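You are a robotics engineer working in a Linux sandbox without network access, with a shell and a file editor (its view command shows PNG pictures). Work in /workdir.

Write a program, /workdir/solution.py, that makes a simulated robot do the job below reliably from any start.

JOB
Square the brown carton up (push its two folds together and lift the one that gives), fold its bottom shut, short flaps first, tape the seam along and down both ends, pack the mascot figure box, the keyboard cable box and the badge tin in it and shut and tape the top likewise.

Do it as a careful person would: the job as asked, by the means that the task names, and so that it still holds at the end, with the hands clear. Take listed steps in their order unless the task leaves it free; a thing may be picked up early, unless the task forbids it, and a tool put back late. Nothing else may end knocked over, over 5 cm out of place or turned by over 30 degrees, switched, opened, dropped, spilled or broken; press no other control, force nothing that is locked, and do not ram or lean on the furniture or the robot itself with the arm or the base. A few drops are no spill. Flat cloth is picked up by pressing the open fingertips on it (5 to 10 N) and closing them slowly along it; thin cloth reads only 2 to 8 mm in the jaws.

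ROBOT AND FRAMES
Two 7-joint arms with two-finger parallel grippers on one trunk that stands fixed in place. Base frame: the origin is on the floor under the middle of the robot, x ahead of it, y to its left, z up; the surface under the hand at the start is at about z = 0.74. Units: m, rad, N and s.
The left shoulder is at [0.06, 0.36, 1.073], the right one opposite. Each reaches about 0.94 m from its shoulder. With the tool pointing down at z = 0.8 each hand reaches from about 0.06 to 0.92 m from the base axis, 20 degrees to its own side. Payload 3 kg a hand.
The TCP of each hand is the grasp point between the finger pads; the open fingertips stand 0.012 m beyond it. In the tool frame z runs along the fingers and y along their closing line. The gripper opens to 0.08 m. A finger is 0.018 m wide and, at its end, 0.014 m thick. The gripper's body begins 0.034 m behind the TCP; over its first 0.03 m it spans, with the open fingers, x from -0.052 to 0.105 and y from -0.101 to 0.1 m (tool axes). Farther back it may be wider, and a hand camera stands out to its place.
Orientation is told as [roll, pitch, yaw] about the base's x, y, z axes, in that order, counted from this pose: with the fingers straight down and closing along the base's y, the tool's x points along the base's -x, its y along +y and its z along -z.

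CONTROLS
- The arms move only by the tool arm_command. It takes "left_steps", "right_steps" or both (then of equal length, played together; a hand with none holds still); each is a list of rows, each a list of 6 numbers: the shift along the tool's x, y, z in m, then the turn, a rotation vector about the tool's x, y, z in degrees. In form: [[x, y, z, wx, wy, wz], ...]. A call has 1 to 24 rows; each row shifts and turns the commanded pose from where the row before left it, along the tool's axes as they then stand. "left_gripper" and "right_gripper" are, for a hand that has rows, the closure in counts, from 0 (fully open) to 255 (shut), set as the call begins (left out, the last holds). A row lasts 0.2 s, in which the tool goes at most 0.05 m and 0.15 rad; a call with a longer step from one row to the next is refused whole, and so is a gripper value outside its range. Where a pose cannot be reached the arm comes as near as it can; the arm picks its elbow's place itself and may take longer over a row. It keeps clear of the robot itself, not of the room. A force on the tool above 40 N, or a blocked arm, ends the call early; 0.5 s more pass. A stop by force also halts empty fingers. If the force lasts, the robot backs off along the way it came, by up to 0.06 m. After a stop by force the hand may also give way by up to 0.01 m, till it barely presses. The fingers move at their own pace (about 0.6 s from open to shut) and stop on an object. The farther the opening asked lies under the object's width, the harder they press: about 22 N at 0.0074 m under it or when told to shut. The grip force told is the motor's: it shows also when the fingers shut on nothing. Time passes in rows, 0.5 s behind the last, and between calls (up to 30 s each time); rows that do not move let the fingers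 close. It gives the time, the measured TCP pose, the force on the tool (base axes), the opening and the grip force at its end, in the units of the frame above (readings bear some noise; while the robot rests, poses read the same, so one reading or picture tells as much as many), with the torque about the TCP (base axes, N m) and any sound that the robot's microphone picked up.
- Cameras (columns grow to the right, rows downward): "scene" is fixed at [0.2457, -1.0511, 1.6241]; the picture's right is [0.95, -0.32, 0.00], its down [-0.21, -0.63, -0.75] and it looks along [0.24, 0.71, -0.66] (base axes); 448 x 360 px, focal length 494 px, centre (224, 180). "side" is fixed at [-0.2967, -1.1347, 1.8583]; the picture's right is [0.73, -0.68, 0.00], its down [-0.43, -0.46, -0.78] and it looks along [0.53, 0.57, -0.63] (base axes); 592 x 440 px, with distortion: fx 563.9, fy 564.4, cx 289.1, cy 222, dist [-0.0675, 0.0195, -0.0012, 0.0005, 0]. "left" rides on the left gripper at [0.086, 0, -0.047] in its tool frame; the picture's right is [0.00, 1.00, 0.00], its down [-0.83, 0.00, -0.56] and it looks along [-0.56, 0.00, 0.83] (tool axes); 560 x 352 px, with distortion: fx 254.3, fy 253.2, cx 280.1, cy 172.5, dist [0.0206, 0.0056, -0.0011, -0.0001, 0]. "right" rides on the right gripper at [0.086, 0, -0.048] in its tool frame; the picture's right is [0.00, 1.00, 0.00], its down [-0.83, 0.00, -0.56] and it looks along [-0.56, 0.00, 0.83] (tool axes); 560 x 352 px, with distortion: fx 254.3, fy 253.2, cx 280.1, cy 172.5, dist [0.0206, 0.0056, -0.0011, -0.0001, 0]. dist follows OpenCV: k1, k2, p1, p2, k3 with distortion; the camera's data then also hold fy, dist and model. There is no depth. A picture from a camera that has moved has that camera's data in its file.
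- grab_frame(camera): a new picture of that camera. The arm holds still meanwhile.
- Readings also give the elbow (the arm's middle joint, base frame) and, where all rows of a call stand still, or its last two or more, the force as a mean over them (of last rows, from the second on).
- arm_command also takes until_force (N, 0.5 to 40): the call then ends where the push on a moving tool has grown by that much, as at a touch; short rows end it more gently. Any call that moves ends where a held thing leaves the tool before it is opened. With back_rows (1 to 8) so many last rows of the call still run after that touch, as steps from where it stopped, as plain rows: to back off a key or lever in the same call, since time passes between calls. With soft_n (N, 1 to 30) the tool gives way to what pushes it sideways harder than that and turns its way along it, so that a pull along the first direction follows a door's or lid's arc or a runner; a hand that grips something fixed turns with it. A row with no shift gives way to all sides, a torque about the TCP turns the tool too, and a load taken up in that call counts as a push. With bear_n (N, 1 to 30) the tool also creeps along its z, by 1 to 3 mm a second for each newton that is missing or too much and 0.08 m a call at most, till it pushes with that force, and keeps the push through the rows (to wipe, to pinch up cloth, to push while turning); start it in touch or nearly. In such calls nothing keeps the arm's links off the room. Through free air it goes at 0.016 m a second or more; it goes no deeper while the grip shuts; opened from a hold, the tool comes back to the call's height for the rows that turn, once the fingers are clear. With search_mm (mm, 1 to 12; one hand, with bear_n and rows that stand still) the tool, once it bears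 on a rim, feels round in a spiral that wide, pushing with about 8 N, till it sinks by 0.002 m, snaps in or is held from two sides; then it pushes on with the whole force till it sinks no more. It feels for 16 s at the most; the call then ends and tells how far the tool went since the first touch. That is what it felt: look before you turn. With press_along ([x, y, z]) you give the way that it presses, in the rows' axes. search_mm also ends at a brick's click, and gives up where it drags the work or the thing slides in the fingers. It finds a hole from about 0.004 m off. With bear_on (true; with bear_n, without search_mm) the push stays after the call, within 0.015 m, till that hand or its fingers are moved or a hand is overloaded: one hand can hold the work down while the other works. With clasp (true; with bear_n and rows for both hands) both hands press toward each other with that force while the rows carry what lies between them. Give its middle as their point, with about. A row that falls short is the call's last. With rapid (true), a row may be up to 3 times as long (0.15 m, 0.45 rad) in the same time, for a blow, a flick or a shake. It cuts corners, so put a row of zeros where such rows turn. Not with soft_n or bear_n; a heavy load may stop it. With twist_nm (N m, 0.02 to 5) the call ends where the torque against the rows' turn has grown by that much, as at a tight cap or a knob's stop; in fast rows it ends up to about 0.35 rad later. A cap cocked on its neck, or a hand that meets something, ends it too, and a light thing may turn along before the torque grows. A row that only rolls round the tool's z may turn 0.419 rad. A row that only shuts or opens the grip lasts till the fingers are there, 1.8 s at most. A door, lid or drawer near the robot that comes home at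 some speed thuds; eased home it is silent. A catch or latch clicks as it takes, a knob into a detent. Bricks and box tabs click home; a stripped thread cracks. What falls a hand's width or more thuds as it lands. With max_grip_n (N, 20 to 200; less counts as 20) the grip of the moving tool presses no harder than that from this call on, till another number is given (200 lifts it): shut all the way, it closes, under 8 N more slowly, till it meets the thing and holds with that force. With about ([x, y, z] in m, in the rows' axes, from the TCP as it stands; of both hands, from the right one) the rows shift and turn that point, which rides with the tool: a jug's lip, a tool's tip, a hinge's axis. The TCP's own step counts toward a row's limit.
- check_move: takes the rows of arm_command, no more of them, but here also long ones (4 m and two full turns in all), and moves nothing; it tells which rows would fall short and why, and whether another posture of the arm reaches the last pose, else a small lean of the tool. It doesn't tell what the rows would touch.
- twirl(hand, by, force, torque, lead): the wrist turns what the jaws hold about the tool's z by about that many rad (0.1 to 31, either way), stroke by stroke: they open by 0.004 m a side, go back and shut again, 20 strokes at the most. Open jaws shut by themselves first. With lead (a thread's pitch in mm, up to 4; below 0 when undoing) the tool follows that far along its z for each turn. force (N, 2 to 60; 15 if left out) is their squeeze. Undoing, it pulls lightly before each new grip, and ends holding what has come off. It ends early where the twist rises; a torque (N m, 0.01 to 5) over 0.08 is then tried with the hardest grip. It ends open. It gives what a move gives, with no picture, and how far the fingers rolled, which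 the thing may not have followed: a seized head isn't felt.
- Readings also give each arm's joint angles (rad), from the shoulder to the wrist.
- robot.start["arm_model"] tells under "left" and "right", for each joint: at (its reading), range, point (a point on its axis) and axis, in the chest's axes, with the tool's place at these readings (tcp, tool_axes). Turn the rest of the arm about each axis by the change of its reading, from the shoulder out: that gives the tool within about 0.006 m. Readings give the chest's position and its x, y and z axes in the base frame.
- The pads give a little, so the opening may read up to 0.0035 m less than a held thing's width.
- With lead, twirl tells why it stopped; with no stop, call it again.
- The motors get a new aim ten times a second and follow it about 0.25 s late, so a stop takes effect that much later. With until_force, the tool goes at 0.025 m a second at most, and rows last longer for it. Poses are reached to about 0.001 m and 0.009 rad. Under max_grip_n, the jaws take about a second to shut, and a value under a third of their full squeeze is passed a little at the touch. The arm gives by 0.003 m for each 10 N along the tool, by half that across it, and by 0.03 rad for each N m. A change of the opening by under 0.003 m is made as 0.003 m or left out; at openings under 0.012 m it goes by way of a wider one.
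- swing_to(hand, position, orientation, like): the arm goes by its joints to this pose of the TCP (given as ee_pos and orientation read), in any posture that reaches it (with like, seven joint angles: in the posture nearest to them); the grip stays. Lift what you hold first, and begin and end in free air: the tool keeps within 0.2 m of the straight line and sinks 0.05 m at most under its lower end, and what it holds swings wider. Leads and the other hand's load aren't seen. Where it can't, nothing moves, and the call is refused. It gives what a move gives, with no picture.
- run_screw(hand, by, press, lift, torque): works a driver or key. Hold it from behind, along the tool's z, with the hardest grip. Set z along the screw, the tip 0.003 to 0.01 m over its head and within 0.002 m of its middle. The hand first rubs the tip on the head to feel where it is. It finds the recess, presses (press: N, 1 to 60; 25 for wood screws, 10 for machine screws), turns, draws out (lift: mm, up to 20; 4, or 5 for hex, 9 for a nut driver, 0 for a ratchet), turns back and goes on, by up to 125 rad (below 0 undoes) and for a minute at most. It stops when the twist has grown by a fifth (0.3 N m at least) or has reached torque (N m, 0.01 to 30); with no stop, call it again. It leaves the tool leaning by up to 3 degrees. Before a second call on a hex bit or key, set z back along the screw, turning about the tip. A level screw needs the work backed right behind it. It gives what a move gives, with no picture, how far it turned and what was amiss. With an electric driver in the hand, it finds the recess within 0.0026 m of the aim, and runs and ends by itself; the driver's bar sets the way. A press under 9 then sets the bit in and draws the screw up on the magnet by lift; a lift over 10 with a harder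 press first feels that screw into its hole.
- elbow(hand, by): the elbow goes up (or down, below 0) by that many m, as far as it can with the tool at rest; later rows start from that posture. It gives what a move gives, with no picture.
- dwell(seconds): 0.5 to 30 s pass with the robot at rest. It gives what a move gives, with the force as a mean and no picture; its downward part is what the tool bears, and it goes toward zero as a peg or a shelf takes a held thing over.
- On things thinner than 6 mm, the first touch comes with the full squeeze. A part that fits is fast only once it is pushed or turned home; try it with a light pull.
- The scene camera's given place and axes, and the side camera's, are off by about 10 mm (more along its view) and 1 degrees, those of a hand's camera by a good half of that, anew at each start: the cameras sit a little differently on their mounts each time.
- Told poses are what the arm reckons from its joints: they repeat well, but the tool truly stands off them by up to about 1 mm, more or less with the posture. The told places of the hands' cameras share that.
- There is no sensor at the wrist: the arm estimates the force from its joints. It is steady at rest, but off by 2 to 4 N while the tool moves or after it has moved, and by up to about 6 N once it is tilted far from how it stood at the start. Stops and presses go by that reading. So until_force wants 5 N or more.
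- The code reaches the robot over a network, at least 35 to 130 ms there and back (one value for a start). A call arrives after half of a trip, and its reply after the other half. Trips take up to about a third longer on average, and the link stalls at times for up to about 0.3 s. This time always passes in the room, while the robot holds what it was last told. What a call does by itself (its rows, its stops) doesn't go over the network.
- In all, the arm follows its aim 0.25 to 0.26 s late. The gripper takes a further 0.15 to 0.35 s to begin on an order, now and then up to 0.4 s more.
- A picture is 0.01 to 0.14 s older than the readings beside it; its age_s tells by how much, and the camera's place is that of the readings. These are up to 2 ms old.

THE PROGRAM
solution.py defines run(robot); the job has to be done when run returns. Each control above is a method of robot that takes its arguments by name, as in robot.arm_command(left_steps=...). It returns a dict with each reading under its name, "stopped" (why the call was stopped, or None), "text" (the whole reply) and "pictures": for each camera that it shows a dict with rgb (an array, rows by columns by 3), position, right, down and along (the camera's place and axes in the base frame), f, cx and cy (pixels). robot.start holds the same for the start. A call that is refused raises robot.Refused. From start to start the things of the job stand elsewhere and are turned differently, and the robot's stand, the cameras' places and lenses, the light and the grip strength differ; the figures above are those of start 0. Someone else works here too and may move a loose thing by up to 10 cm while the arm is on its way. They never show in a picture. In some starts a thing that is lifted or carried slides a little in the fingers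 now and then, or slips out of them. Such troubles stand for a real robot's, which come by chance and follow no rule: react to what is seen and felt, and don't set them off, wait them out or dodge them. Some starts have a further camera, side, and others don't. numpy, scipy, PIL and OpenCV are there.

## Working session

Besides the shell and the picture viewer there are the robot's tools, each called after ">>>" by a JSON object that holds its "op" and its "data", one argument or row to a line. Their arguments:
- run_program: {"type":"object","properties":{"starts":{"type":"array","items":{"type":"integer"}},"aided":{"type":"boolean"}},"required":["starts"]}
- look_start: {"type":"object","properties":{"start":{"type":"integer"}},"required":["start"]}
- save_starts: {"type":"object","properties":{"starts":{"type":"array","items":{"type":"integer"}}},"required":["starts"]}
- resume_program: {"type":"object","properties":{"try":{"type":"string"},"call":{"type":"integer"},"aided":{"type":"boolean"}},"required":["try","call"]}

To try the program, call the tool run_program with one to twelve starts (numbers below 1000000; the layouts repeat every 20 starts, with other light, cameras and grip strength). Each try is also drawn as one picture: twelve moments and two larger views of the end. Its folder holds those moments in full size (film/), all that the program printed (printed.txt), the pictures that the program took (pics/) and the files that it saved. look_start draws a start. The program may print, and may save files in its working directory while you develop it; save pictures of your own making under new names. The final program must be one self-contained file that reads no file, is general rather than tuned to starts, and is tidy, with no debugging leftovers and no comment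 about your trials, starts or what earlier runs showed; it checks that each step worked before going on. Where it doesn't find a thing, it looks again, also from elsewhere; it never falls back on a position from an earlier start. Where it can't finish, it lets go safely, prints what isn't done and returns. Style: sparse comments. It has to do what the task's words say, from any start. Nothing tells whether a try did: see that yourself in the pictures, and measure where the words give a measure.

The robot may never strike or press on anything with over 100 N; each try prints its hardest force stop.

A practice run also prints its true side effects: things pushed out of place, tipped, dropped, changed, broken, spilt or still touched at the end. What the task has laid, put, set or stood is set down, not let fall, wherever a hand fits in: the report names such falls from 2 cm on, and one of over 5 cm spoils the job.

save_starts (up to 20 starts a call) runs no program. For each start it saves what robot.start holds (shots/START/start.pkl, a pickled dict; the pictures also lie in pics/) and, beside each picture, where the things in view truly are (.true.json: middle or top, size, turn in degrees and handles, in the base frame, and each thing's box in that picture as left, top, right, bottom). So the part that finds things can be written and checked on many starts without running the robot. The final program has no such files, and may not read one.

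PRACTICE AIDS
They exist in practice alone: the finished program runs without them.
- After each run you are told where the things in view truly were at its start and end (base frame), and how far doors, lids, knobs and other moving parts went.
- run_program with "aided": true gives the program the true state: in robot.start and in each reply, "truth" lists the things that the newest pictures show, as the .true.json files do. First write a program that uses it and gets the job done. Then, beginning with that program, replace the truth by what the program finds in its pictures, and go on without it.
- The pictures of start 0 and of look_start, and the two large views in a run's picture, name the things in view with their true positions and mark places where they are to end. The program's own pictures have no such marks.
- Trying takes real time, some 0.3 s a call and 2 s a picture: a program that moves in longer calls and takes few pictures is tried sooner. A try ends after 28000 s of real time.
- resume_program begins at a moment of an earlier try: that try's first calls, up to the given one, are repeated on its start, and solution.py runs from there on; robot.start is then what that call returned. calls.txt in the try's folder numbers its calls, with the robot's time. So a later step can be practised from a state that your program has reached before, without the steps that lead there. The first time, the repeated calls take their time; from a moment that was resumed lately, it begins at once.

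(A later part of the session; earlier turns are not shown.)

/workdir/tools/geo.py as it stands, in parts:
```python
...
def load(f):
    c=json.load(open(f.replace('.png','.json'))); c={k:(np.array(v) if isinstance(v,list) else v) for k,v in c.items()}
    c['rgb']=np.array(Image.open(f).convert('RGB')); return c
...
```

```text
truly, at the start (base frame, m): brown carton middle [0.564, -0.187, 0.742], turned -114.0 degrees; mascot figure box middle [0.735, 0.062, 0.767], turned -90.0 degrees; brown carton inside top [0.523, -0.169, 0.818], turned -114.0 degrees; keyboard cable box middle [0.64, 0.068, 0.762], turned -94.0 degrees; badge tin middle [0.545, 0.075, 0.761], turned -94.0 degrees; brown carton back bottom flap middle [0.421, -0.287, 0.751], turned to 0.0 degrees (shut 90.0, open 0.0); brown carton back wall middle [0.502, -0.323, 0.751], turned to 178.0 degrees (shut 90.0, open 0.0); brown carton right bottom flap middle [0.412, -0.316, 0.744], turned to -0.0 degrees (shut 90.0, open 0.0); brown carton right wall middle [0.489, -0.351, 0.744], turned to 2.0 degrees (shut 90.0, open 0.0); brown carton back top flap middle [0.583, -0.36, 0.751], turned to 0.0 degrees (shut 90.0, open 0.0); brown carton right top flap middle [0.567, -0.386, 0.744], turned to -0.0 degrees (shut 90.0, open 0.0); brown carton front bottom flap middle [0.483, -0.15, 0.742], turned to 0.0 degrees (shut 90.0, open 0.0); brown carton left bottom flap middle [0.499, -0.124, 0.748], turned to 0.0 degrees (shut 90.0, open 0.0); brown carton left wall middle [0.576, -0.159, 0.748], turned to 2.0 degrees (shut 90.0, open 0.0); brown carton front top flap middle [0.645, -0.223, 0.742], turned to 0.0 degrees (shut 90.0, open 0.0); brown carton left top flap middle [0.653, -0.194, 0.748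], turned to 0.0 degrees (shut 90.0, open 0.0)
truly, at the end (base frame, m): brown carton middle [0.611, -0.123, 0.792], turned -57.0 degrees; mascot figure box middle [0.547, -0.137, 0.767], turned -147.0 degrees; brown carton inside top [0.546, -0.165, 0.748], turned -57.0 degrees; keyboard cable box middle [0.582, -0.182, 0.763], turned -149.0 degrees; badge tin middle [0.584, -0.153, 0.799], turned 170.0 degrees; red tape gun middle [0.608, -0.524, 0.769], turned 9.0 degrees; brown carton right top flap middle [0.583, -0.222, 0.839], turned to 90.0 degrees (shut 90.0, open 0.0); brown carton back top flap middle [0.514, -0.186, 0.843], turned to 90.3 degrees (shut 90.0, open 0.0); brown carton right wall middle [0.604, -0.255, 0.792], turned to 89.9 degrees (shut 90.0, open 0.0); brown carton back wall middle [0.482, -0.206, 0.792], turned to 90.1 degrees (shut 90.0, open 0.0); brown carton left wall middle [0.488, -0.075, 0.792], turned to 89.9 degrees (shut 90.0, open 0.0); brown carton left top flap middle [0.509, -0.107, 0.839], turned to 90.0 degrees (shut 90.0, open 0.0); prize board middle [0.64, 0.068, 0.743], turned -94.0 degrees; purple lead middle [0.705, 0.295, 0.743]
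truly, parts that move: brown carton back bottom flap turns from 90 (shut) to 0 (open) degrees: 0 at the start, 0 to 90.3 on the way, 90 at the end; brown carton back wall turns from 90 (shut) to 0 (open) degrees: 178 at the start, 45 to 178 on the way, 90.1 at the end; brown carton right bottom flap turns from 90 (shut) to 0 (open) degrees: -0 at the start, -0 to 120.6 on the way, 89.7 at the end; brown carton right wall turns from 90 (shut) to 0 (open) degrees: 2 at the start, 2 to 135 on the way, 89.9 at the end; brown carton back top flap turns from 90 (shut) to 0 (open) degrees: 0 at the start, -0.6 to 90.3 on the way, 90.3 at the end; brown carton right top flap turns from 90 (shut) to 0 (open) degrees: -0 at the start, -1.2 to 122.5 on the way, 90 at the end; brown carton front bottom flap turns from 90 (shut) to 0 (open) degrees: 0 at the start, -2.1 to 90.3 on the way, 90 at the end; brown carton left bottom flap turns from 90 (shut) to 0 (open) degrees: 0 at the start, 0 to 122.1 on the way, 89.7 at the end
Done

start 107: the program ran to its end; ended at 1002 s after 617 calls; force stops 0; side effects: none; picture: runs/085_start107/film.png
truly, at the start (base frame, m): brown carton middle [0.511, -0.201, 0.742], turned -78.0 degrees; mascot figure box middle [0.583, 0.029, 0.767], turned -90.0 degrees; brown carton inside top [0.467, -0.21, 0.818], turned -78.0 degrees; keyboard cable box middle [0.488, 0.036, 0.762], turned -94.0 degrees; badge tin middle [0.394, 0.043, 0.761], turned -94.0 degrees; prize board middle [0.488, 0.036, 0.743], turned -94.0 degrees; purple lead middle [0.605, 0.245, 0.743]; brown carton back bottom flap middle [0.456, -0.366, 0.751], turned to 0.0 degrees (shut 90.0, open 0.0); brown carton back wall middle [0.543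, -0.347, 0.751], turned to 178.0 degrees (shut 90.0, open 0.0); brown carton left top flap middle [0.587, -0.153, 0.748], turned to 0.0 degrees (shut 90.0, open 0.0); brown carton front bottom flap middle [0.424, -0.22, 0.742], turned to 0.1 degrees (shut 90.0, open 0.0); blue lead middle [0.684, 0.245, 0.743]; brown carton left wall middle [0.504, -0.171, 0.748], turned to 2.0 degrees (shut 90.0, open 0.0); brown carton left bottom flap middle [0.421, -0.19, 0.748], turned to 0.0 degrees (shut 90.0, open 0.0); brown carton back top flap middle [0.63, -0.328, 0.751], turned to 0.0 degrees (shut 90.0, open 0.0); brown carton front top flap middle [0.598, -0.182, 0.742], turned to 0.1 degrees (shut 90.0, open 0.0)
truly, at the end (base frame, m): brown carton middle [0.564, -0.168, 0.792], turned -57.0 degrees; brown carton inside top [0.5, -0.21, 0.748], turned -57.0 degrees; keyboard cable box middle [0.534, -0.226, 0.763], turned -147.0 degrees; badge tin middle [0.536, -0.191, 0.801], turned 170.0 degrees; red tape gun middle [0.527, -0.537, 0.769], turned 18.0 degrees; brown carton right top flap middle [0.537, -0.267, 0.839], turned to 90.0 degrees (shut 90.0, open 0.0); brown carton back top flap middle [0.467, -0.231, 0.843], turned to 90.3 degrees (shut 90.0, open 0.0); brown carton right wall middle [0.558, -0.299, 0.792], turned to 89.8 degrees (shut 90.0, open 0.0); purple lead middle [0.605, 0.245, 0.743]; brown carton back wall middle [0.435, -0.252, 0.792], turned to 90.2 degrees (shut 90.0, open 0.0); prize board middle [0.488, 0.036, 0.743], turned -94.0 degrees; brown carton front top flap middle [0.532, -0.189, 0.843], turned to 90.3 degrees (shut 90.0, open 0.0); blue lead middle [0.684, 0.245, 0.743]; brown carton left top flap middle [0.462, -0.152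, 0.839], turned to 90.0 degrees (shut 90.0, open 0.0); brown carton back bottom flap middle [0.467, -0.231, 0.742], turned to 90.0 degrees (shut 90.0, open 0.0)
truly, parts that move: brown carton back bottom flap turns from 90 (shut) to 0 (open) degrees: 0 at the start, 0 to 90.3 on the way, 90 at the end; brown carton back wall turns from 90 (shut) to 0 (open) degrees: 178 at the start, 45 to 178 on the way, 90.2 at the end; brown carton left top flap turns from 90 (shut) to 0 (open) degrees: 0 at the start, -4.5 to 126.6 on the way, 90 at the end; brown carton front bottom flap turns from 90 (shut) to 0 (open) degrees: 0.1 at the start, -2.1 to 90.3 on the way, 90 at the end; brown carton left wall turns from 90 (shut) to 0 (open) degrees: 2 at the start, 2 to 135 on the way, 89.8 at the end; brown carton left bottom flap turns from 90 (shut) to 0 (open) degrees: 0 at the start, 0 to 118.9 on the way, 89.7 at the end; brown carton back top flap turns from 90 (shut) to 0 (open) degrees: 0 at the start, -0.8 to 90.3 on the way, 90.3 at the end; brown carton front top flap turns from 90 (shut) to 0 (open) degrees: 0.1 at the start, -2 to 90.3 on the way, 90.3 at the end
Done

start 108: the program ran to its end; ended at 927 s after 587 calls; force stops 0; side effects: none; picture: runs/085_start108/film.png
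truly, at the start (base frame, m): mascot figure box middle [0.667, 0.139, 0.767], turned -80.0 degrees; brown carton inside top [0.367, -0.13, 0.818], turned -76.0 degrees; keyboard cable box middle [0.573, 0.13, 0.762], turned -84.0 degrees; badge tin middle [0.478, 0.12, 0.761], turned -84.0 degrees; brown carton back top flap middle [0.533, -0.243, 0.751], turned to 0.0 degrees (shut 90.0, open 0.0); brown carton right top flap middle [0.536, -0.273, 0.744], turned to -0.0 degrees (shut 90.0, open 0.0); brown carton back wall middle [0.447, -0.264, 0.751], turned to 178.0 degrees (shut 90.0, open 0.0); brown carton right wall middle [0.454, -0.294, 0.744], turned to 2.0 degrees (shut 90.0, open 0.0); carton leaflet middle [0.805, -0.258, 0.873], turned -87.0 degrees; prize board middle [0.573, 0.13, 0.743], turned -84.0 degrees; brown carton back bottom flap middle [0.361, -0.286, 0.751], turned to 0.0 degrees (shut 90.0, open 0.0); red tape gun middle [0.513, -0.494, 0.769], turned 0.0 degrees; brown carton right bottom flap middle [0.372, -0.314, 0.744], turned to -0.0 degrees (shut 90.0, open 0.0); brown carton front top flap middle [0.496, -0.097, 0.742], turned to 0.0 degrees (shut 90.0, open 0.0); purple lead middle [0.605, 0.345, 0.743]; brown carton left top flap middle [0.485, -0.069, 0.748], turned to 0.0 degrees (shut 90.0, open 0.0)
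truly, at the end (base frame, m): brown carton middle [0.543, -0.093, 0.792], turned -57.0 degrees; mascot figure box middle [0.48, -0.106, 0.767], turned -147.0 degrees; brown carton inside top [0.478, -0.135, 0.748], turned -57.0 degrees; keyboard cable box middle [0.514, -0.15, 0.763], turned -147.0 degrees; badge tin middle [0.524, -0.126, 0.798], turned 170.0 degrees; red tape gun middle [0.513, -0.493, 0.769], turned -1.0 degrees; prize board middle [0.573, 0.13, 0.743], turned -84.0 degrees; purple lead middle [0.605, 0.345, 0.743]; brown carton left top flap middle [0.441, -0.078, 0.839], turned to 90.0 degrees (shut 90.0, open 0.0); brown carton right top flap middle [0.516, -0.193, 0.839], turned to 90.0 degrees (shut 90.0, open 0.0); brown carton left wall middle [0.42, -0.046, 0.792], turned to 89.9 degrees (shut 90.0, open 0.0); purple t-shirt middle [0.713, -0.661, 0.784], its own corners (two of the hem, then the upper outer ends) [[0.705, -0.568, 0.743], [0.731, -0.672, 0.742], [0.584, -0.581, 0.752], [0.772, -0.593, 0.741]], the middle of its top edge [0.681, -0.772, 0.745], 12% lying open; brown carton right wall middle [0.536, -0.225, 0.792], turned to 89.9 degrees (shut 90.0, open 0.0); brown carton back top flap middle [0.446, -0.156, 0.843], turned to 90.3 degrees (shut 90.0, open 0.0); blue lead middle [0.684, 0.345, 0.743]; purple plug middle [0.584, 0.485, 0.745], turned 0.0 degrees
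truly, parts that move: brown carton back top flap turns from 90 (shut) to 0 (open) degrees: 0 at the start, -0.9 to 90.3 on the way, 90.3 at the end; brown carton right top flap turns from 90 (shut) to 0 (open) degrees: -0 at the start, -0.3 to 112 on the way, 90 at the end; brown carton back wall turns from 90 (shut) to 0 (open) degrees: 178 at the start, 45 to 178 on the way, 90.1 at the end; brown carton right wall turns from 90 (shut) to 0 (open) degrees: 2 at the start, 2 to 135 on the way, 89.9 at the end; brown carton back bottom flap turns from 90 (shut) to 0 (open) degrees: 0 at the start, 0 to 90.3 on the way, 90 at the end; brown carton right bottom flap turns from 90 (shut) to 0 (open) degrees: -0 at the start, -0 to 123.5 on the way, 89.7 at the end; brown carton front top flap turns from 90 (shut) to 0 (open) degrees: 0 at the start, -0.3 to 90.3 on the way, 90.3 at the end; brown carton left top flap turns from 90 (shut) to 0 (open) degrees: 0 at the start, -4.5 to 120.1 on the way, 90 at the end
Done

start 109: the program ran to its end; ended at 963 s after 600 calls; force stops 0; side effects: none; picture: runs/085_start109/film.png
truly, at the start (base frame, m): brown carton middle [0.448, -0.184, 0.742], turned -105.0 degrees; mascot figure box middle [0.589, 0.063, 0.767], turned -87.0 degrees; brown carton inside top [0.405, -0.173, 0.818], turned -105.0 degrees; keyboard cable box middle [0.494, 0.065, 0.762], turned -91.0 degrees; badge tin middle [0.4, 0.067, 0.761], turned -91.0 degrees; prize board middle [0.494, 0.065, 0.743], turned -91.0 degrees; brown carton back top flap middle [0.497, -0.351, 0.751], turned to 0.0 degrees (shut 90.0, open 0.0); brown carton back wall middle [0.411, -0.329, 0.751], turned to 178.0 degrees (shut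 90.0, open 0.0); brown carton front top flap middle [0.534, -0.206, 0.742], turned to 0.0 degrees (shut 90.0, open 0.0); brown carton left top flap middle [0.538, -0.176, 0.748], turned to 0.0 degrees (shut 90.0, open 0.0); brown carton left wall middle [0.456, -0.155, 0.748], turned to 2.0 degrees (shut 90.0, open 0.0); brown carton right top flap middle [0.485, -0.379, 0.744], turned to -0.0 degrees (shut 90.0, open 0.0); brown carton right wall middle [0.403, -0.358, 0.744], turned to 2.0 degrees (shut 90.0, open 0.0); brown carton back bottom flap middle [0.325, -0.307, 0.751], turned to 0.0 degrees (shut 90.0, open 0.0); brown carton left bottom flap middle [0.374, -0.133, 0.748], turned to 0.0 degrees (shut 90.0, open 0.0); brown carton front bottom flap middle [0.362, -0.162, 0.742], turned to 0.0 degrees (shut 90.0, open 0.0)
truly, at the end (base frame, m): brown carton middle [0.563, -0.131, 0.792], turned -57.0 degrees; mascot figure box middle [0.498, -0.144, 0.767], turned -147.0 degrees; brown carton inside top [0.498, -0.173, 0.748], turned -57.0 degrees; keyboard cable box middle [0.533, -0.187, 0.763], turned -148.0 degrees; badge tin middle [0.541, -0.165, 0.798], turned 173.0 degrees; red tape gun middle [0.526, -0.527, 0.769], turned 4.0 degrees; brown carton right top flap middle [0.536, -0.231, 0.839], turned to 90.0 degrees (shut 90.0, open 0.0); purple lead middle [0.605, 0.295, 0.743]; prize board middle [0.494, 0.065, 0.743], turned -91.0 degrees; brown carton right wall middle [0.556, -0.263, 0.792], turned to 89.8 degrees (shut 90.0, open 0.0); brown carton back top flap middle [0.466, -0.194, 0.843], turned to 90.3 degrees (shut 90.0, open 0.0); purple plug middle [0.584, 0.434, 0.745], turned 0.0 degrees; brown carton back wall middle [0.434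, -0.215, 0.792], turned to 90.2 degrees (shut 90.0, open 0.0); blue lead middle [0.684, 0.295, 0.743]; purple t-shirt middle [0.713, -0.712, 0.784], its own corners (two of the hem, then the upper outer ends) [[0.705, -0.618, 0.743], [0.731, -0.722, 0.742], [0.584, -0.631, 0.752], [0.772, -0.643, 0.741]], the middle of its top edge [0.681, -0.822, 0.745], 12% lying open; purple plug middle [0.626, 0.434, 0.745], turned 0.0 degrees
truly, parts that move: brown carton back top flap turns from 90 (shut) to 0 (open) degrees: 0 at the start, -0.1 to 90.3 on the way, 90.3 at the end; brown carton back wall turns from 90 (shut) to 0 (open) degrees: 178 at the start, 45 to 178 on the way, 90.2 at the end; brown carton front top flap turns from 90 (shut) to 0 (open) degrees: 0 at the start, -2.1 to 90.3 on the way, 90.3 at the end; brown carton left top flap turns from 90 (shut) to 0 (open) degrees: 0 at the start, -4.4 to 121.9 on the way, 90 at the end; brown carton left wall turns from 90 (shut) to 0 (open) degrees: 2 at the start, 2 to 135 on the way, 89.8 at the end; brown carton right top flap turns from 90 (shut) to 0 (open) degrees: -0 at the start, -0.7 to 112 on the way, 90 at the end; brown carton right wall turns from 90 (shut) to 0 (open) degrees: 2 at the start, 2 to 135 on the way, 89.8 at the end; brown carton back bottom flap turns from 90 (shut) to 0 (open) degrees: 0 at the start, -0.5 to 90.3 on the way, 90 at the end
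Done

start 110: the program ran to its end; ended at 975 s after 601 calls; force stops 0; side effects: none; picture: runs/085_start110/film.png
truly, at the start (base frame, m): brown carton middle [0.499, -0.027, 0.742], turned -104.0 degrees; mascot figure box middle [0.472, 0.374, 0.767], turned 16.0 degrees; brown carton inside top [0.456, -0.016, 0.818], turned -104.0 degrees; keyboard cable box middle [0.492, 0.281, 0.762], turned 12.0 degrees; badge tin middle [0.513, 0.188, 0.761], turned 12.0 degrees; prize board middle [0.492, 0.281, 0.743], turned 12.0 degrees; carton leaflet middle [0.886, -0.1, 0.873], turned -96.0 degrees; brown carton front top flap middle [0.585, -0.048, 0.742], turned to 0.0 degrees (shut 90.0, open 0.0); brown carton left top flap middle [0.589, -0.018, 0.748], turned to 0.0 degrees (shut 90.0, open 0.0); brown carton back top flap middle [0.549, -0.194, 0.751], turned to 0.0 degrees (shut 90.0, open 0.0); brown carton right top flap middle [0.538, -0.222, 0.744], turned to -0.0 degrees (shut 90.0, open 0.0); brown carton left wall middle [0.506, 0.002, 0.748], turned to 2.0 degrees (shut 90.0, open 0.0); brown carton back wall middle [0.463, -0.172, 0.751], turned to 178.0 degrees (shut 90.0, open 0.0); brown carton left bottom flap middle [0.424, 0.023, 0.748], turned to 0.0 degrees (shut 90.0, open 0.0); brown carton right wall middle [0.456, -0.202, 0.744], turned to 2.0 degrees (shut 90.0, open 0.0); red tape gun middle [0.56, -0.375, 0.769], turned 10.0 degrees
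truly, at the end (base frame, m): brown carton middle [0.577, -0.006, 0.792], turned -57.0 degrees; mascot figure box middle [0.515, -0.02, 0.767], turned 33.0 degrees; brown carton inside top [0.513, -0.048, 0.748], turned -57.0 degrees; keyboard cable box middle [0.548, -0.066, 0.763], turned 32.0 degrees; badge tin middle [0.552, -0.042, 0.798], turned -84.0 degrees; brown carton left top flap middle [0.475, 0.009, 0.839], turned to 90.0 degrees (shut 90.0, open 0.0); prize board middle [0.492, 0.281, 0.743], turned 12.0 degrees; brown carton left wall middle [0.454, 0.041, 0.792], turned to 89.9 degrees (shut 90.0, open 0.0); red tape gun middle [0.564, -0.374, 0.769], turned 10.0 degrees; brown carton front top flap middle [0.545, -0.027, 0.843], turned to 90.3 degrees (shut 90.0, open 0.0); brown carton back top flap middle [0.481, -0.07, 0.843], turned to 90.3 degrees (shut 90.0, open 0.0); brown carton left bottom flap middle [0.475, 0.009, 0.745], turned to 89.7 degrees (shut 90.0, open 0.0); purple t-shirt middle [0.763, -0.561, 0.784], its own corners (two of the hem, then the upper outer ends) [[0.755, -0.468, 0.743], [0.781, -0.572, 0.742], [0.634, -0.481, 0.752], [0.822, -0.493, 0.741]], the middle of its top edge [0.731, -0.672, 0.745], 12% lying open; brown carton back wall middle [0.449, -0.091, 0.792], turned to 90.1 degrees (shut 90.0, open 0.0); brown carton right top flap middle [0.551, -0.106, 0.839], turned to 90.0 degrees (shut 90.0, open 0.0)
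truly, parts that move: brown carton front top flap turns from 90 (shut) to 0 (open) degrees: 0 at the start, -2.1 to 90.3 on the way, 90.3 at the end; brown carton left top flap turns from 90 (shut) to 0 (open) degrees: 0 at the start, -4 to 118.9 on the way, 90 at the end; brown carton back top flap turns from 90 (shut) to 0 (open) degrees: 0 at the start, -1 to 90.3 on the way, 90.3 at the end; brown carton right top flap turns from 90 (shut) to 0 (open) degrees: -0 at the start, -0.6 to 112.3 on the way, 90 at the end; brown carton left wall turns from 90 (shut) to 0 (open) degrees: 2 at the start, 2 to 135 on the way, 89.9 at the end; brown carton back wall turns from 90 (shut) to 0 (open) degrees: 178 at the start, 45 to 178 on the way, 90.1 at the end; brown carton left bottom flap turns from 90 (shut) to 0 (open) degrees: 0 at the start, 0 to 120.7 on the way, 89.7 at the end; brown carton right wall turns from 90 (shut) to 0 (open) degrees: 2 at the start, 2 to 135 on the way, 89.9 at the end
Done

start 111: the program ran to its end; ended at 1004 s after 623 calls; force stops 0; side effects: none; picture: runs/085_start111/film.png
truly, at the start (base frame, m): brown carton middle [0.544, -0.069, 0.742], turned -32.0 degrees; mascot figure box middle [0.696, 0.164, 0.767], turned -92.0 degrees; brown carton inside top [0.52, -0.107, 0.818], turned -32.0 degrees; keyboard cable box middle [0.602, 0.173, 0.762], turned -96.0 degrees; badge tin middle [0.507, 0.182, 0.761], turned -96.0 degrees; prize board middle [0.602, 0.173, 0.743], turned -96.0 degrees; brown carton front bottom flap middle [0.497, -0.145, 0.742], turned to 0.0 degrees (shut 90.0, open 0.0); brown carton left bottom flap middle [0.473, -0.125, 0.748], turned to 0.0 degrees (shut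 90.0, open 0.0); brown carton back bottom flap middle [0.623, -0.225, 0.751], turned to 0.0 degrees (shut 90.0, open 0.0); red tape gun middle [0.566, -0.414, 0.769], turned 11.0 degrees; purple lead middle [0.705, 0.395, 0.743]; brown carton right bottom flap middle [0.651, -0.237, 0.744], turned to -0.0 degrees (shut 90.0, open 0.0); brown carton left wall middle [0.519, -0.053, 0.748], turned to 2.0 degrees (shut 90.0, open 0.0); brown carton back wall middle [0.671, -0.149, 0.751], turned to 178.0 degrees (shut 90.0, open 0.0); brown carton left top flap middle [0.564, 0.018, 0.748], turned to 0.0 degrees (shut 90.0, open 0.0); blue lead middle [0.784, 0.395, 0.743]
truly, at the end (base frame, m): brown carton middle [0.591, -0.024, 0.792], turned -57.0 degrees; mascot figure box middle [0.526, -0.038, 0.767], turned -147.0 degrees; brown carton inside top [0.526, -0.066, 0.748], turned -57.0 degrees; keyboard cable box middle [0.559, -0.081, 0.763], turned -147.0 degrees; badge tin middle [0.565, -0.055, 0.799], turned 166.0 degrees; red tape gun middle [0.568, -0.413, 0.769], turned 11.0 degrees; brown carton left top flap middle [0.489, -0.008, 0.839], turned to 90.0 degrees (shut 90.0, open 0.0); brown carton left wall middle [0.468, 0.024, 0.792], turned to 89.9 degrees (shut 90.0, open 0.0); prize board middle [0.602, 0.173, 0.743], turned -96.0 degrees; brown carton front top flap middle [0.559, -0.045, 0.843], turned to 90.3 degrees (shut 90.0, open 0.0); brown carton back top flap middle [0.494, -0.087, 0.843], turned to 90.3 degrees (shut 90.0, open 0.0); brown carton left bottom flap middle [0.489, -0.008, 0.745], turned to 89.7 degrees (shut 90.0, open 0.0)
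truly, parts that move: brown carton front bottom flap turns from 90 (shut) to 0 (open) degrees: 0 at the start, -2.1 to 90.3 on the way, 90 at the end; brown carton left bottom flap turns from 90 (shut) to 0 (open) degrees: 0 at the start, 0 to 122.6 on the way, 89.7 at the end; brown carton back bottom flap turns from 90 (shut) to 0 (open) degrees: 0 at the start, -0.3 to 90.3 on the way, 90 at the end; brown carton right bottom flap turns from 90 (shut) to 0 (open) degrees: -0 at the start, -0.1 to 121.4 on the way, 89.7 at the end; brown carton left wall turns from 90 (shut) to 0 (open) degrees: 2 at the start, 2 to 135 on the way, 89.9 at the end; brown carton back wall turns from 90 (shut) to 0 (open) degrees: 178 at the start, 45 to 178 on the way, 90.1 at the end; brown carton left top flap turns from 90 (shut) to 0 (open) degrees: 0 at the start, -4.8 to 123.8 on the way, 90 at the end; brown carton front top flap turns from 90 (shut) to 0 (open) degrees: 0 at the start, 0 to 90.3 on the way, 90.3 at the end
Done
```

```bash
cd /workdir; cmp solution.py exp/final_v1.py && echo same; ls runs/085_start103 runs/085_start103/film; ls runs/085_start103/pics | wc -l; ls runs/085_start103/pics | tail -12; grep -vE "s (arm_command|grab_frame|swing_to)$" runs/085_start103/calls.txt | head
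```

```text
same
runs/085_start103:
calls.txt
film
film.png
pics
printed.txt
solution.py

runs/085_start103/film:
00_0s.png
01_45s.png
02_81s.png
03_138s.png
04_197s.png
05_278s.png
06_388s.png
07_536s.png
08_698s.png
09_861s.png
10_1008s.png
11_1151s.png
280
756_right.json
756_right.png
758_right.json
758_right.png
777_right.json
777_right.png
779_right.json
779_right.png
787_left.json
787_left.png
788_right.json
788_right.png
```

View /workdir/runs/085_start103/film.png

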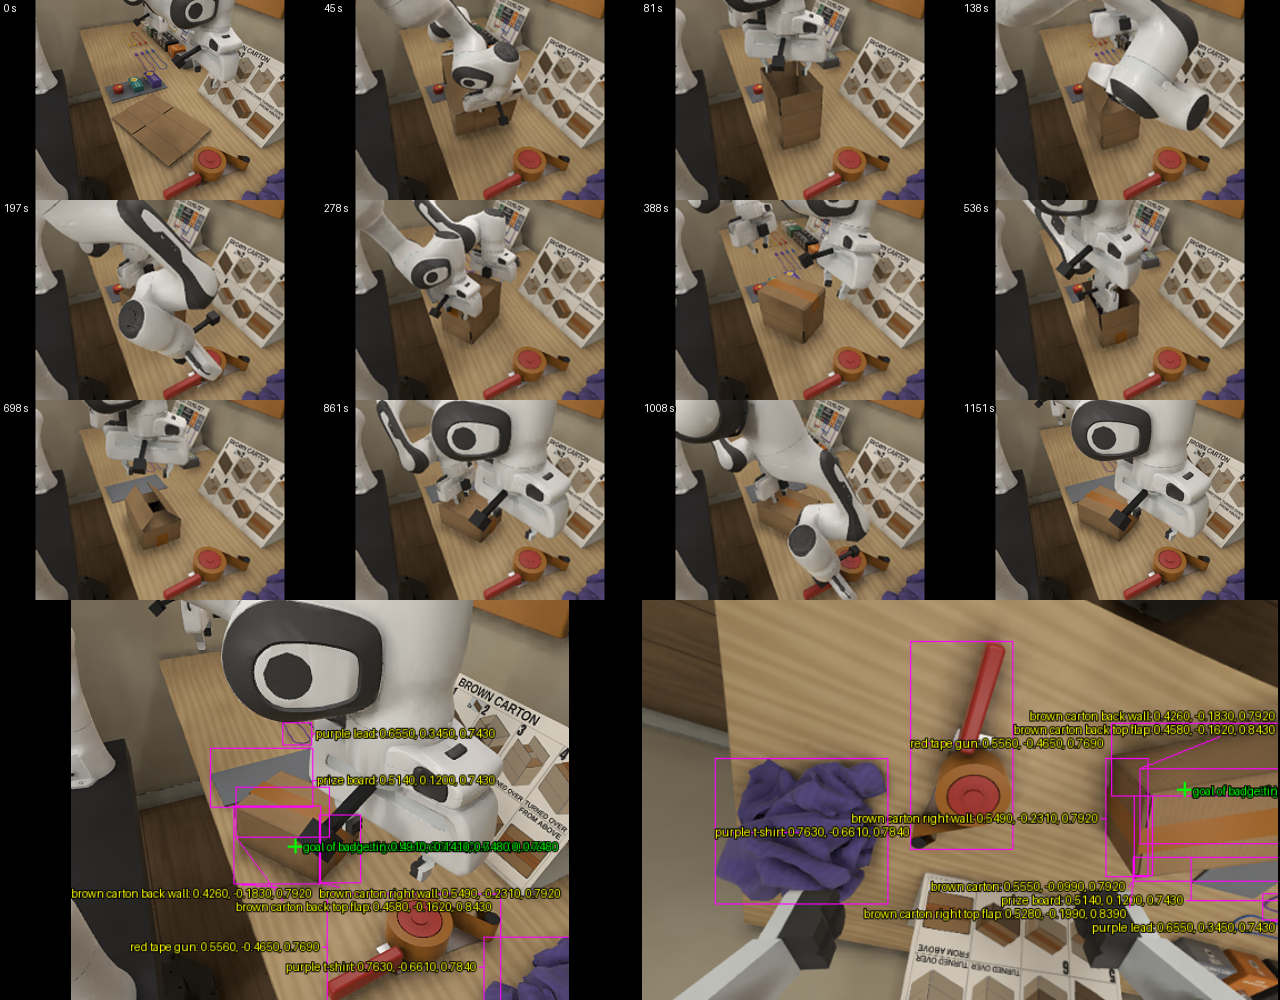

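```bash
cd /workdir && cat > tools/endsheet.py <<'E'
import sys,glob,re,json,numpy as np
from PIL import Image,ImageDraw
runs=sorted(glob.glob(f'runs/{sys.argv[1]}_start*'))[int(sys.argv[2]):int(sys.argv[3])]
W,H=330,260
S=Image.new('RGB',(4*W,(len(runs)+1)//2*H))
for i,r in enumerate(runs):
    for j,h in enumerate(('left','right')):
        f=sorted(glob.glob(f'{r}/pics/*_{h}.png'),key=lambda f:int(re.findall(r'(\d+)_\w+\.png',f)[0]))[-1]
        im=Image.open(f).convert('RGB').crop((150,60,410,265)).resize((W,H),Image.LANCZOS)
        ImageDraw.Draw(im).text((3,3),r[-3:]+' '+h,fill='yellow')
        S.paste(im,((i%2*2+j)*W,i//2*H))
S.save('v/a.png')
E
python3 tools/endsheet.py 085 0 12
```

```text
(no output)
```

View /workdir/v/a.png

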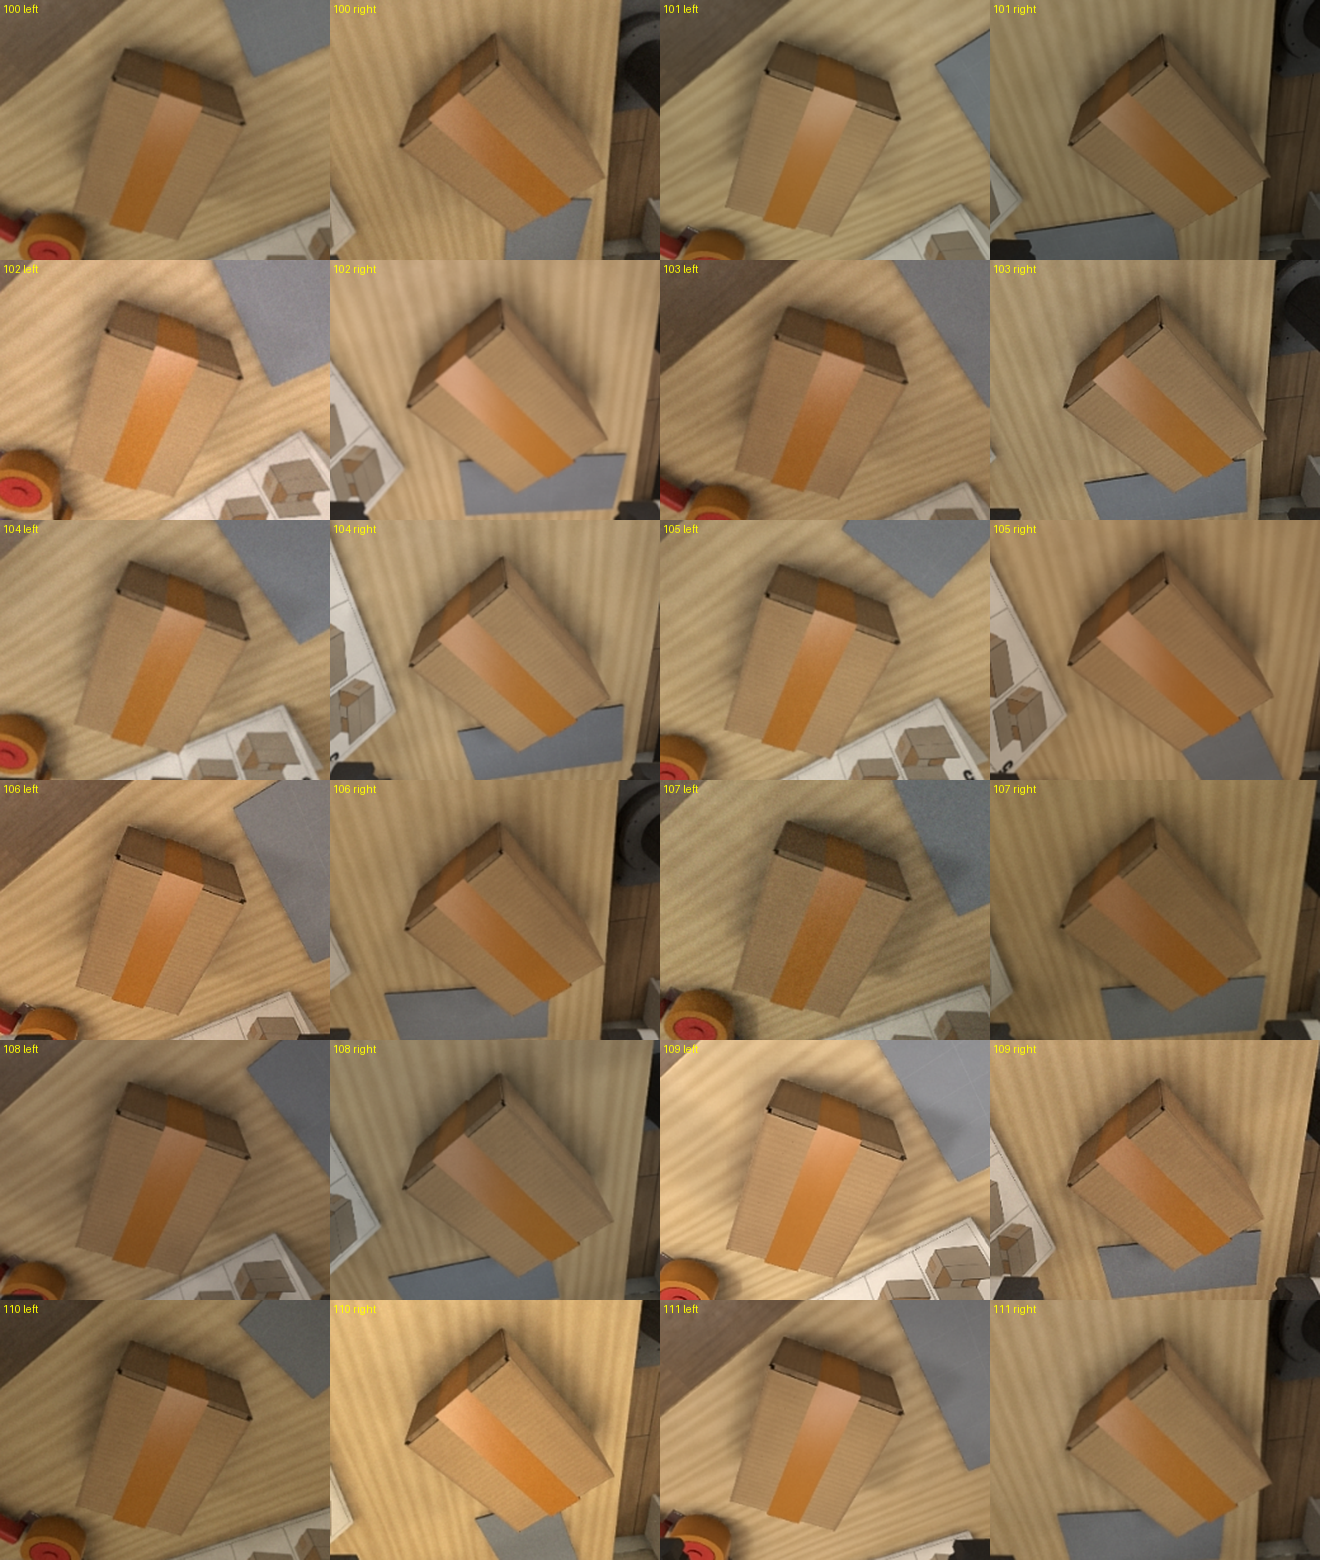

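```bash
cd /workdir && cat > tools/botsheet.py <<'E'
import sys,glob,re,json,numpy as np
from PIL import Image,ImageDraw
runs=sorted(glob.glob(f'runs/{sys.argv[1]}_start*'))[int(sys.argv[2]):int(sys.argv[3])]
W,H=300,240
S=Image.new('RGB',(4*W,(len(runs)+1)//2*H))
num=lambda f:int(re.findall(r'(\d+)_\w+\.png',f)[0])
for i,r in enumerate(runs):
    L={num(f):f for f in glob.glob(f'{r}/pics/*_left.png')}; R={num(f):f for f in glob.glob(f'{r}/pics/*_right.png')}
    pairs=[k for k in sorted(L) if k+1 in R]
    # a look at the carton turned for taping has the left camera far to the near-left of the right one
    def skew(k):
        a,b=(np.array(json.load(open(f[:-3]+'json'))['position']) for f in (L[k],R[k+1])); d=a-b
        return np.degrees(np.arctan2(d[1],d[0])) if abs(a[2]-1.16)<.03 and abs(np.linalg.norm(d)-.46)<.02 else np.nan
    sk=[(k,skew(k)) for k in pairs]; sk=[(k,s) for k,s in sk if s==s]
    first=next(j for j,(k,s) in enumerate(sk) if s>110 and j>3)
    j=first
    while not (sk[j][1]>110 and sk[j+1][1]<95 and sum(s>110 for _,s in sk[first:j+1])>=4): j+=1
    k=sk[j][0]
    for m,f in enumerate((L[k],R[k+1])):
        im=Image.open(f).convert('RGB').crop((110,10,450,282)).resize((W,H),Image.LANCZOS)
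        ImageDraw.Draw(im).text((3,3),f'{r[-3:]} {num(f)}',fill='yellow'); S.paste(im,((i%2*2+m)*W,i//2*H))
S.save('v/a.png')
E
python3 tools/botsheet.py 085 0 12; python3 - <<'E'
import re
def seq(r): return [(l.split()[-1][0],float(l.split()[1])) for l in open(f'/workdir/runs/{r}/calls.txt') if re.match(r'\d+ [\d.]+ s',l)]
s=seq('085_start103'); print(len(s)); 
for a in range(440,733,60): print(a+1,int(s[a][1]),''.join(c for c,t in s[a:a+60]))
s=seq('085_start108')
for a in range(440,587,60): print(a+1,int(s[a][1]),''.join(c for c,t in s[a:a+60]))
E
```

```text
733
441 686 aaaassaggaggssaaaaaaassaggsagaaasagagasasaaagaaagaaaaaaagaaa
501 777 aaasagagasagagaasaaaaasaaaaaasagagasaaaaassaggsagaaasagagasa
561 865 saaagaaagaaaaaaaaaaaaagaaaaaasagagasaassaggssaaaaaaassaggssa
621 966 aaaaaassaggsagaaasagagasasaaagaaagaaaaaaaaaaaaaaaasagagaasaa
681 1072 aaaaaaaaaasagagasagagaasaaaaasaaaaaasagagasaassaggssa
441 688 gsagaaasagagasasaaagaaagaaaaaaaaaaaaagaaaaaasagagasaassaggss
501 785 aaaaaaassaggssaaaaaaassaggsagaaasagagasasaaagaaagaaaaaaaaaaa
561 891 aaagaaaaaasagagasaassaggssa
```

View /workdir/v/a.png

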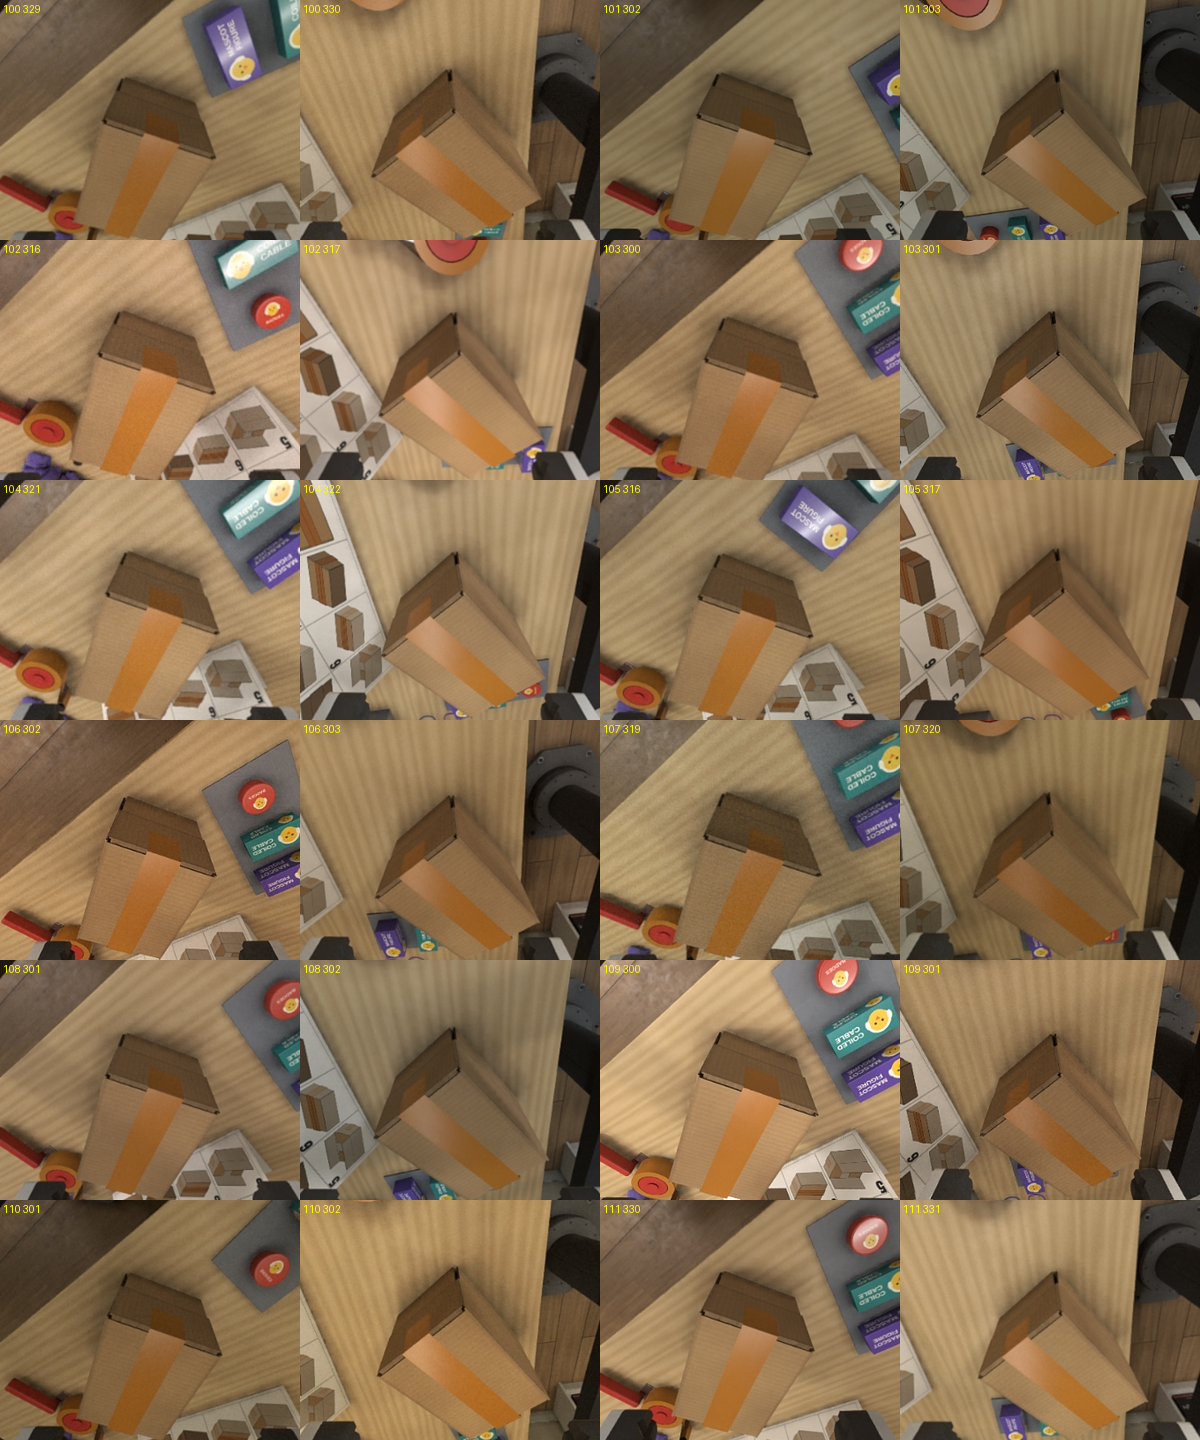

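```bash
cd /workdir && cat > tools/grabs.py <<'E'
import sys,glob,re
from PIL import Image,ImageDraw
r=glob.glob('runs/'+sys.argv[1]+'*')[0]; a,b=int(sys.argv[2]),int(sys.argv[3])
calls=[l.split() for l in open(r+'/calls.txt') if re.match(r'\d+ [\d.]+ s',l)]
g=[c for c in calls if c[-1]=='grab_frame']
P=sorted(glob.glob(r+'/pics/*.png'),key=lambda f:int(re.findall(r'(\d+)_\w+\.png',f)[0])); P=P[len(P)-len(g):]
sel=[(c,f) for c,f in zip(g,P) if a<=int(c[0])<=b]
W,H=350,220; S=Image.new('RGB',(4*W,(len(sel)+3)//4*H))
for i,(c,f) in enumerate(sel):
    im=Image.open(f).convert('RGB').resize((W,H),Image.LANCZOS); ImageDraw.Draw(im).text((3,3),f'call {c[0]} t{c[1]} {f.split("/")[-1]}',fill='yellow'); S.paste(im,(i%4*W,i//4*H))
S.save('v/a.png')
E
python3 tools/grabs.py 085_start103 480 535; cp v/a.png v/b.png; python3 tools/grabs.py 085_start103 640 722; sed -n '486,503p' runs/085_start103/calls.txt | tr '\n' ';'; echo;  sed -n '652,675p' runs/085_start103/calls.txt | tr '\n' ';'
```

```text
486 748.1 s arm_command;487 753.4 s arm_command;488 754.2 s arm_command;489 754.2 s grab_frame;490 756.0 s arm_command;491 757.5 s arm_command;492 758.4 s arm_command;493 760.4 s arm_command;494 761.7 s arm_command;495 767.8 s arm_command;496 768.7 s arm_command;497 768.7 s grab_frame;498 771.2 s arm_command;499 773.7 s arm_command;500 775.8 s arm_command;501 777.3 s arm_command;502 778.8 s arm_command;503 781.1 s arm_command;
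652 1015.8 s arm_command;653 1016.9 s arm_command;654 1016.9 s grab_frame;655 1018.7 s arm_command;656 1021.1 s arm_command;657 1023.3 s arm_command;658 1027.8 s arm_command;659 1029.2 s arm_command;660 1031.5 s arm_command;661 1033.7 s arm_command;662 1035.8 s arm_command;663 1036.8 s arm_command;664 1038.9 s arm_command;665 1040.3 s arm_command;666 1046.0 s arm_command;667 1047.0 s arm_command;668 1048.5 s arm_command;669 1049.9 s arm_command;670 1051.9 s arm_command;671 1055.3 s swing_to;672 1056.3 s arm_command;673 1056.3 s grab_frame;674 1057.9 s arm_command;675 1058.0 s grab_frame;
```

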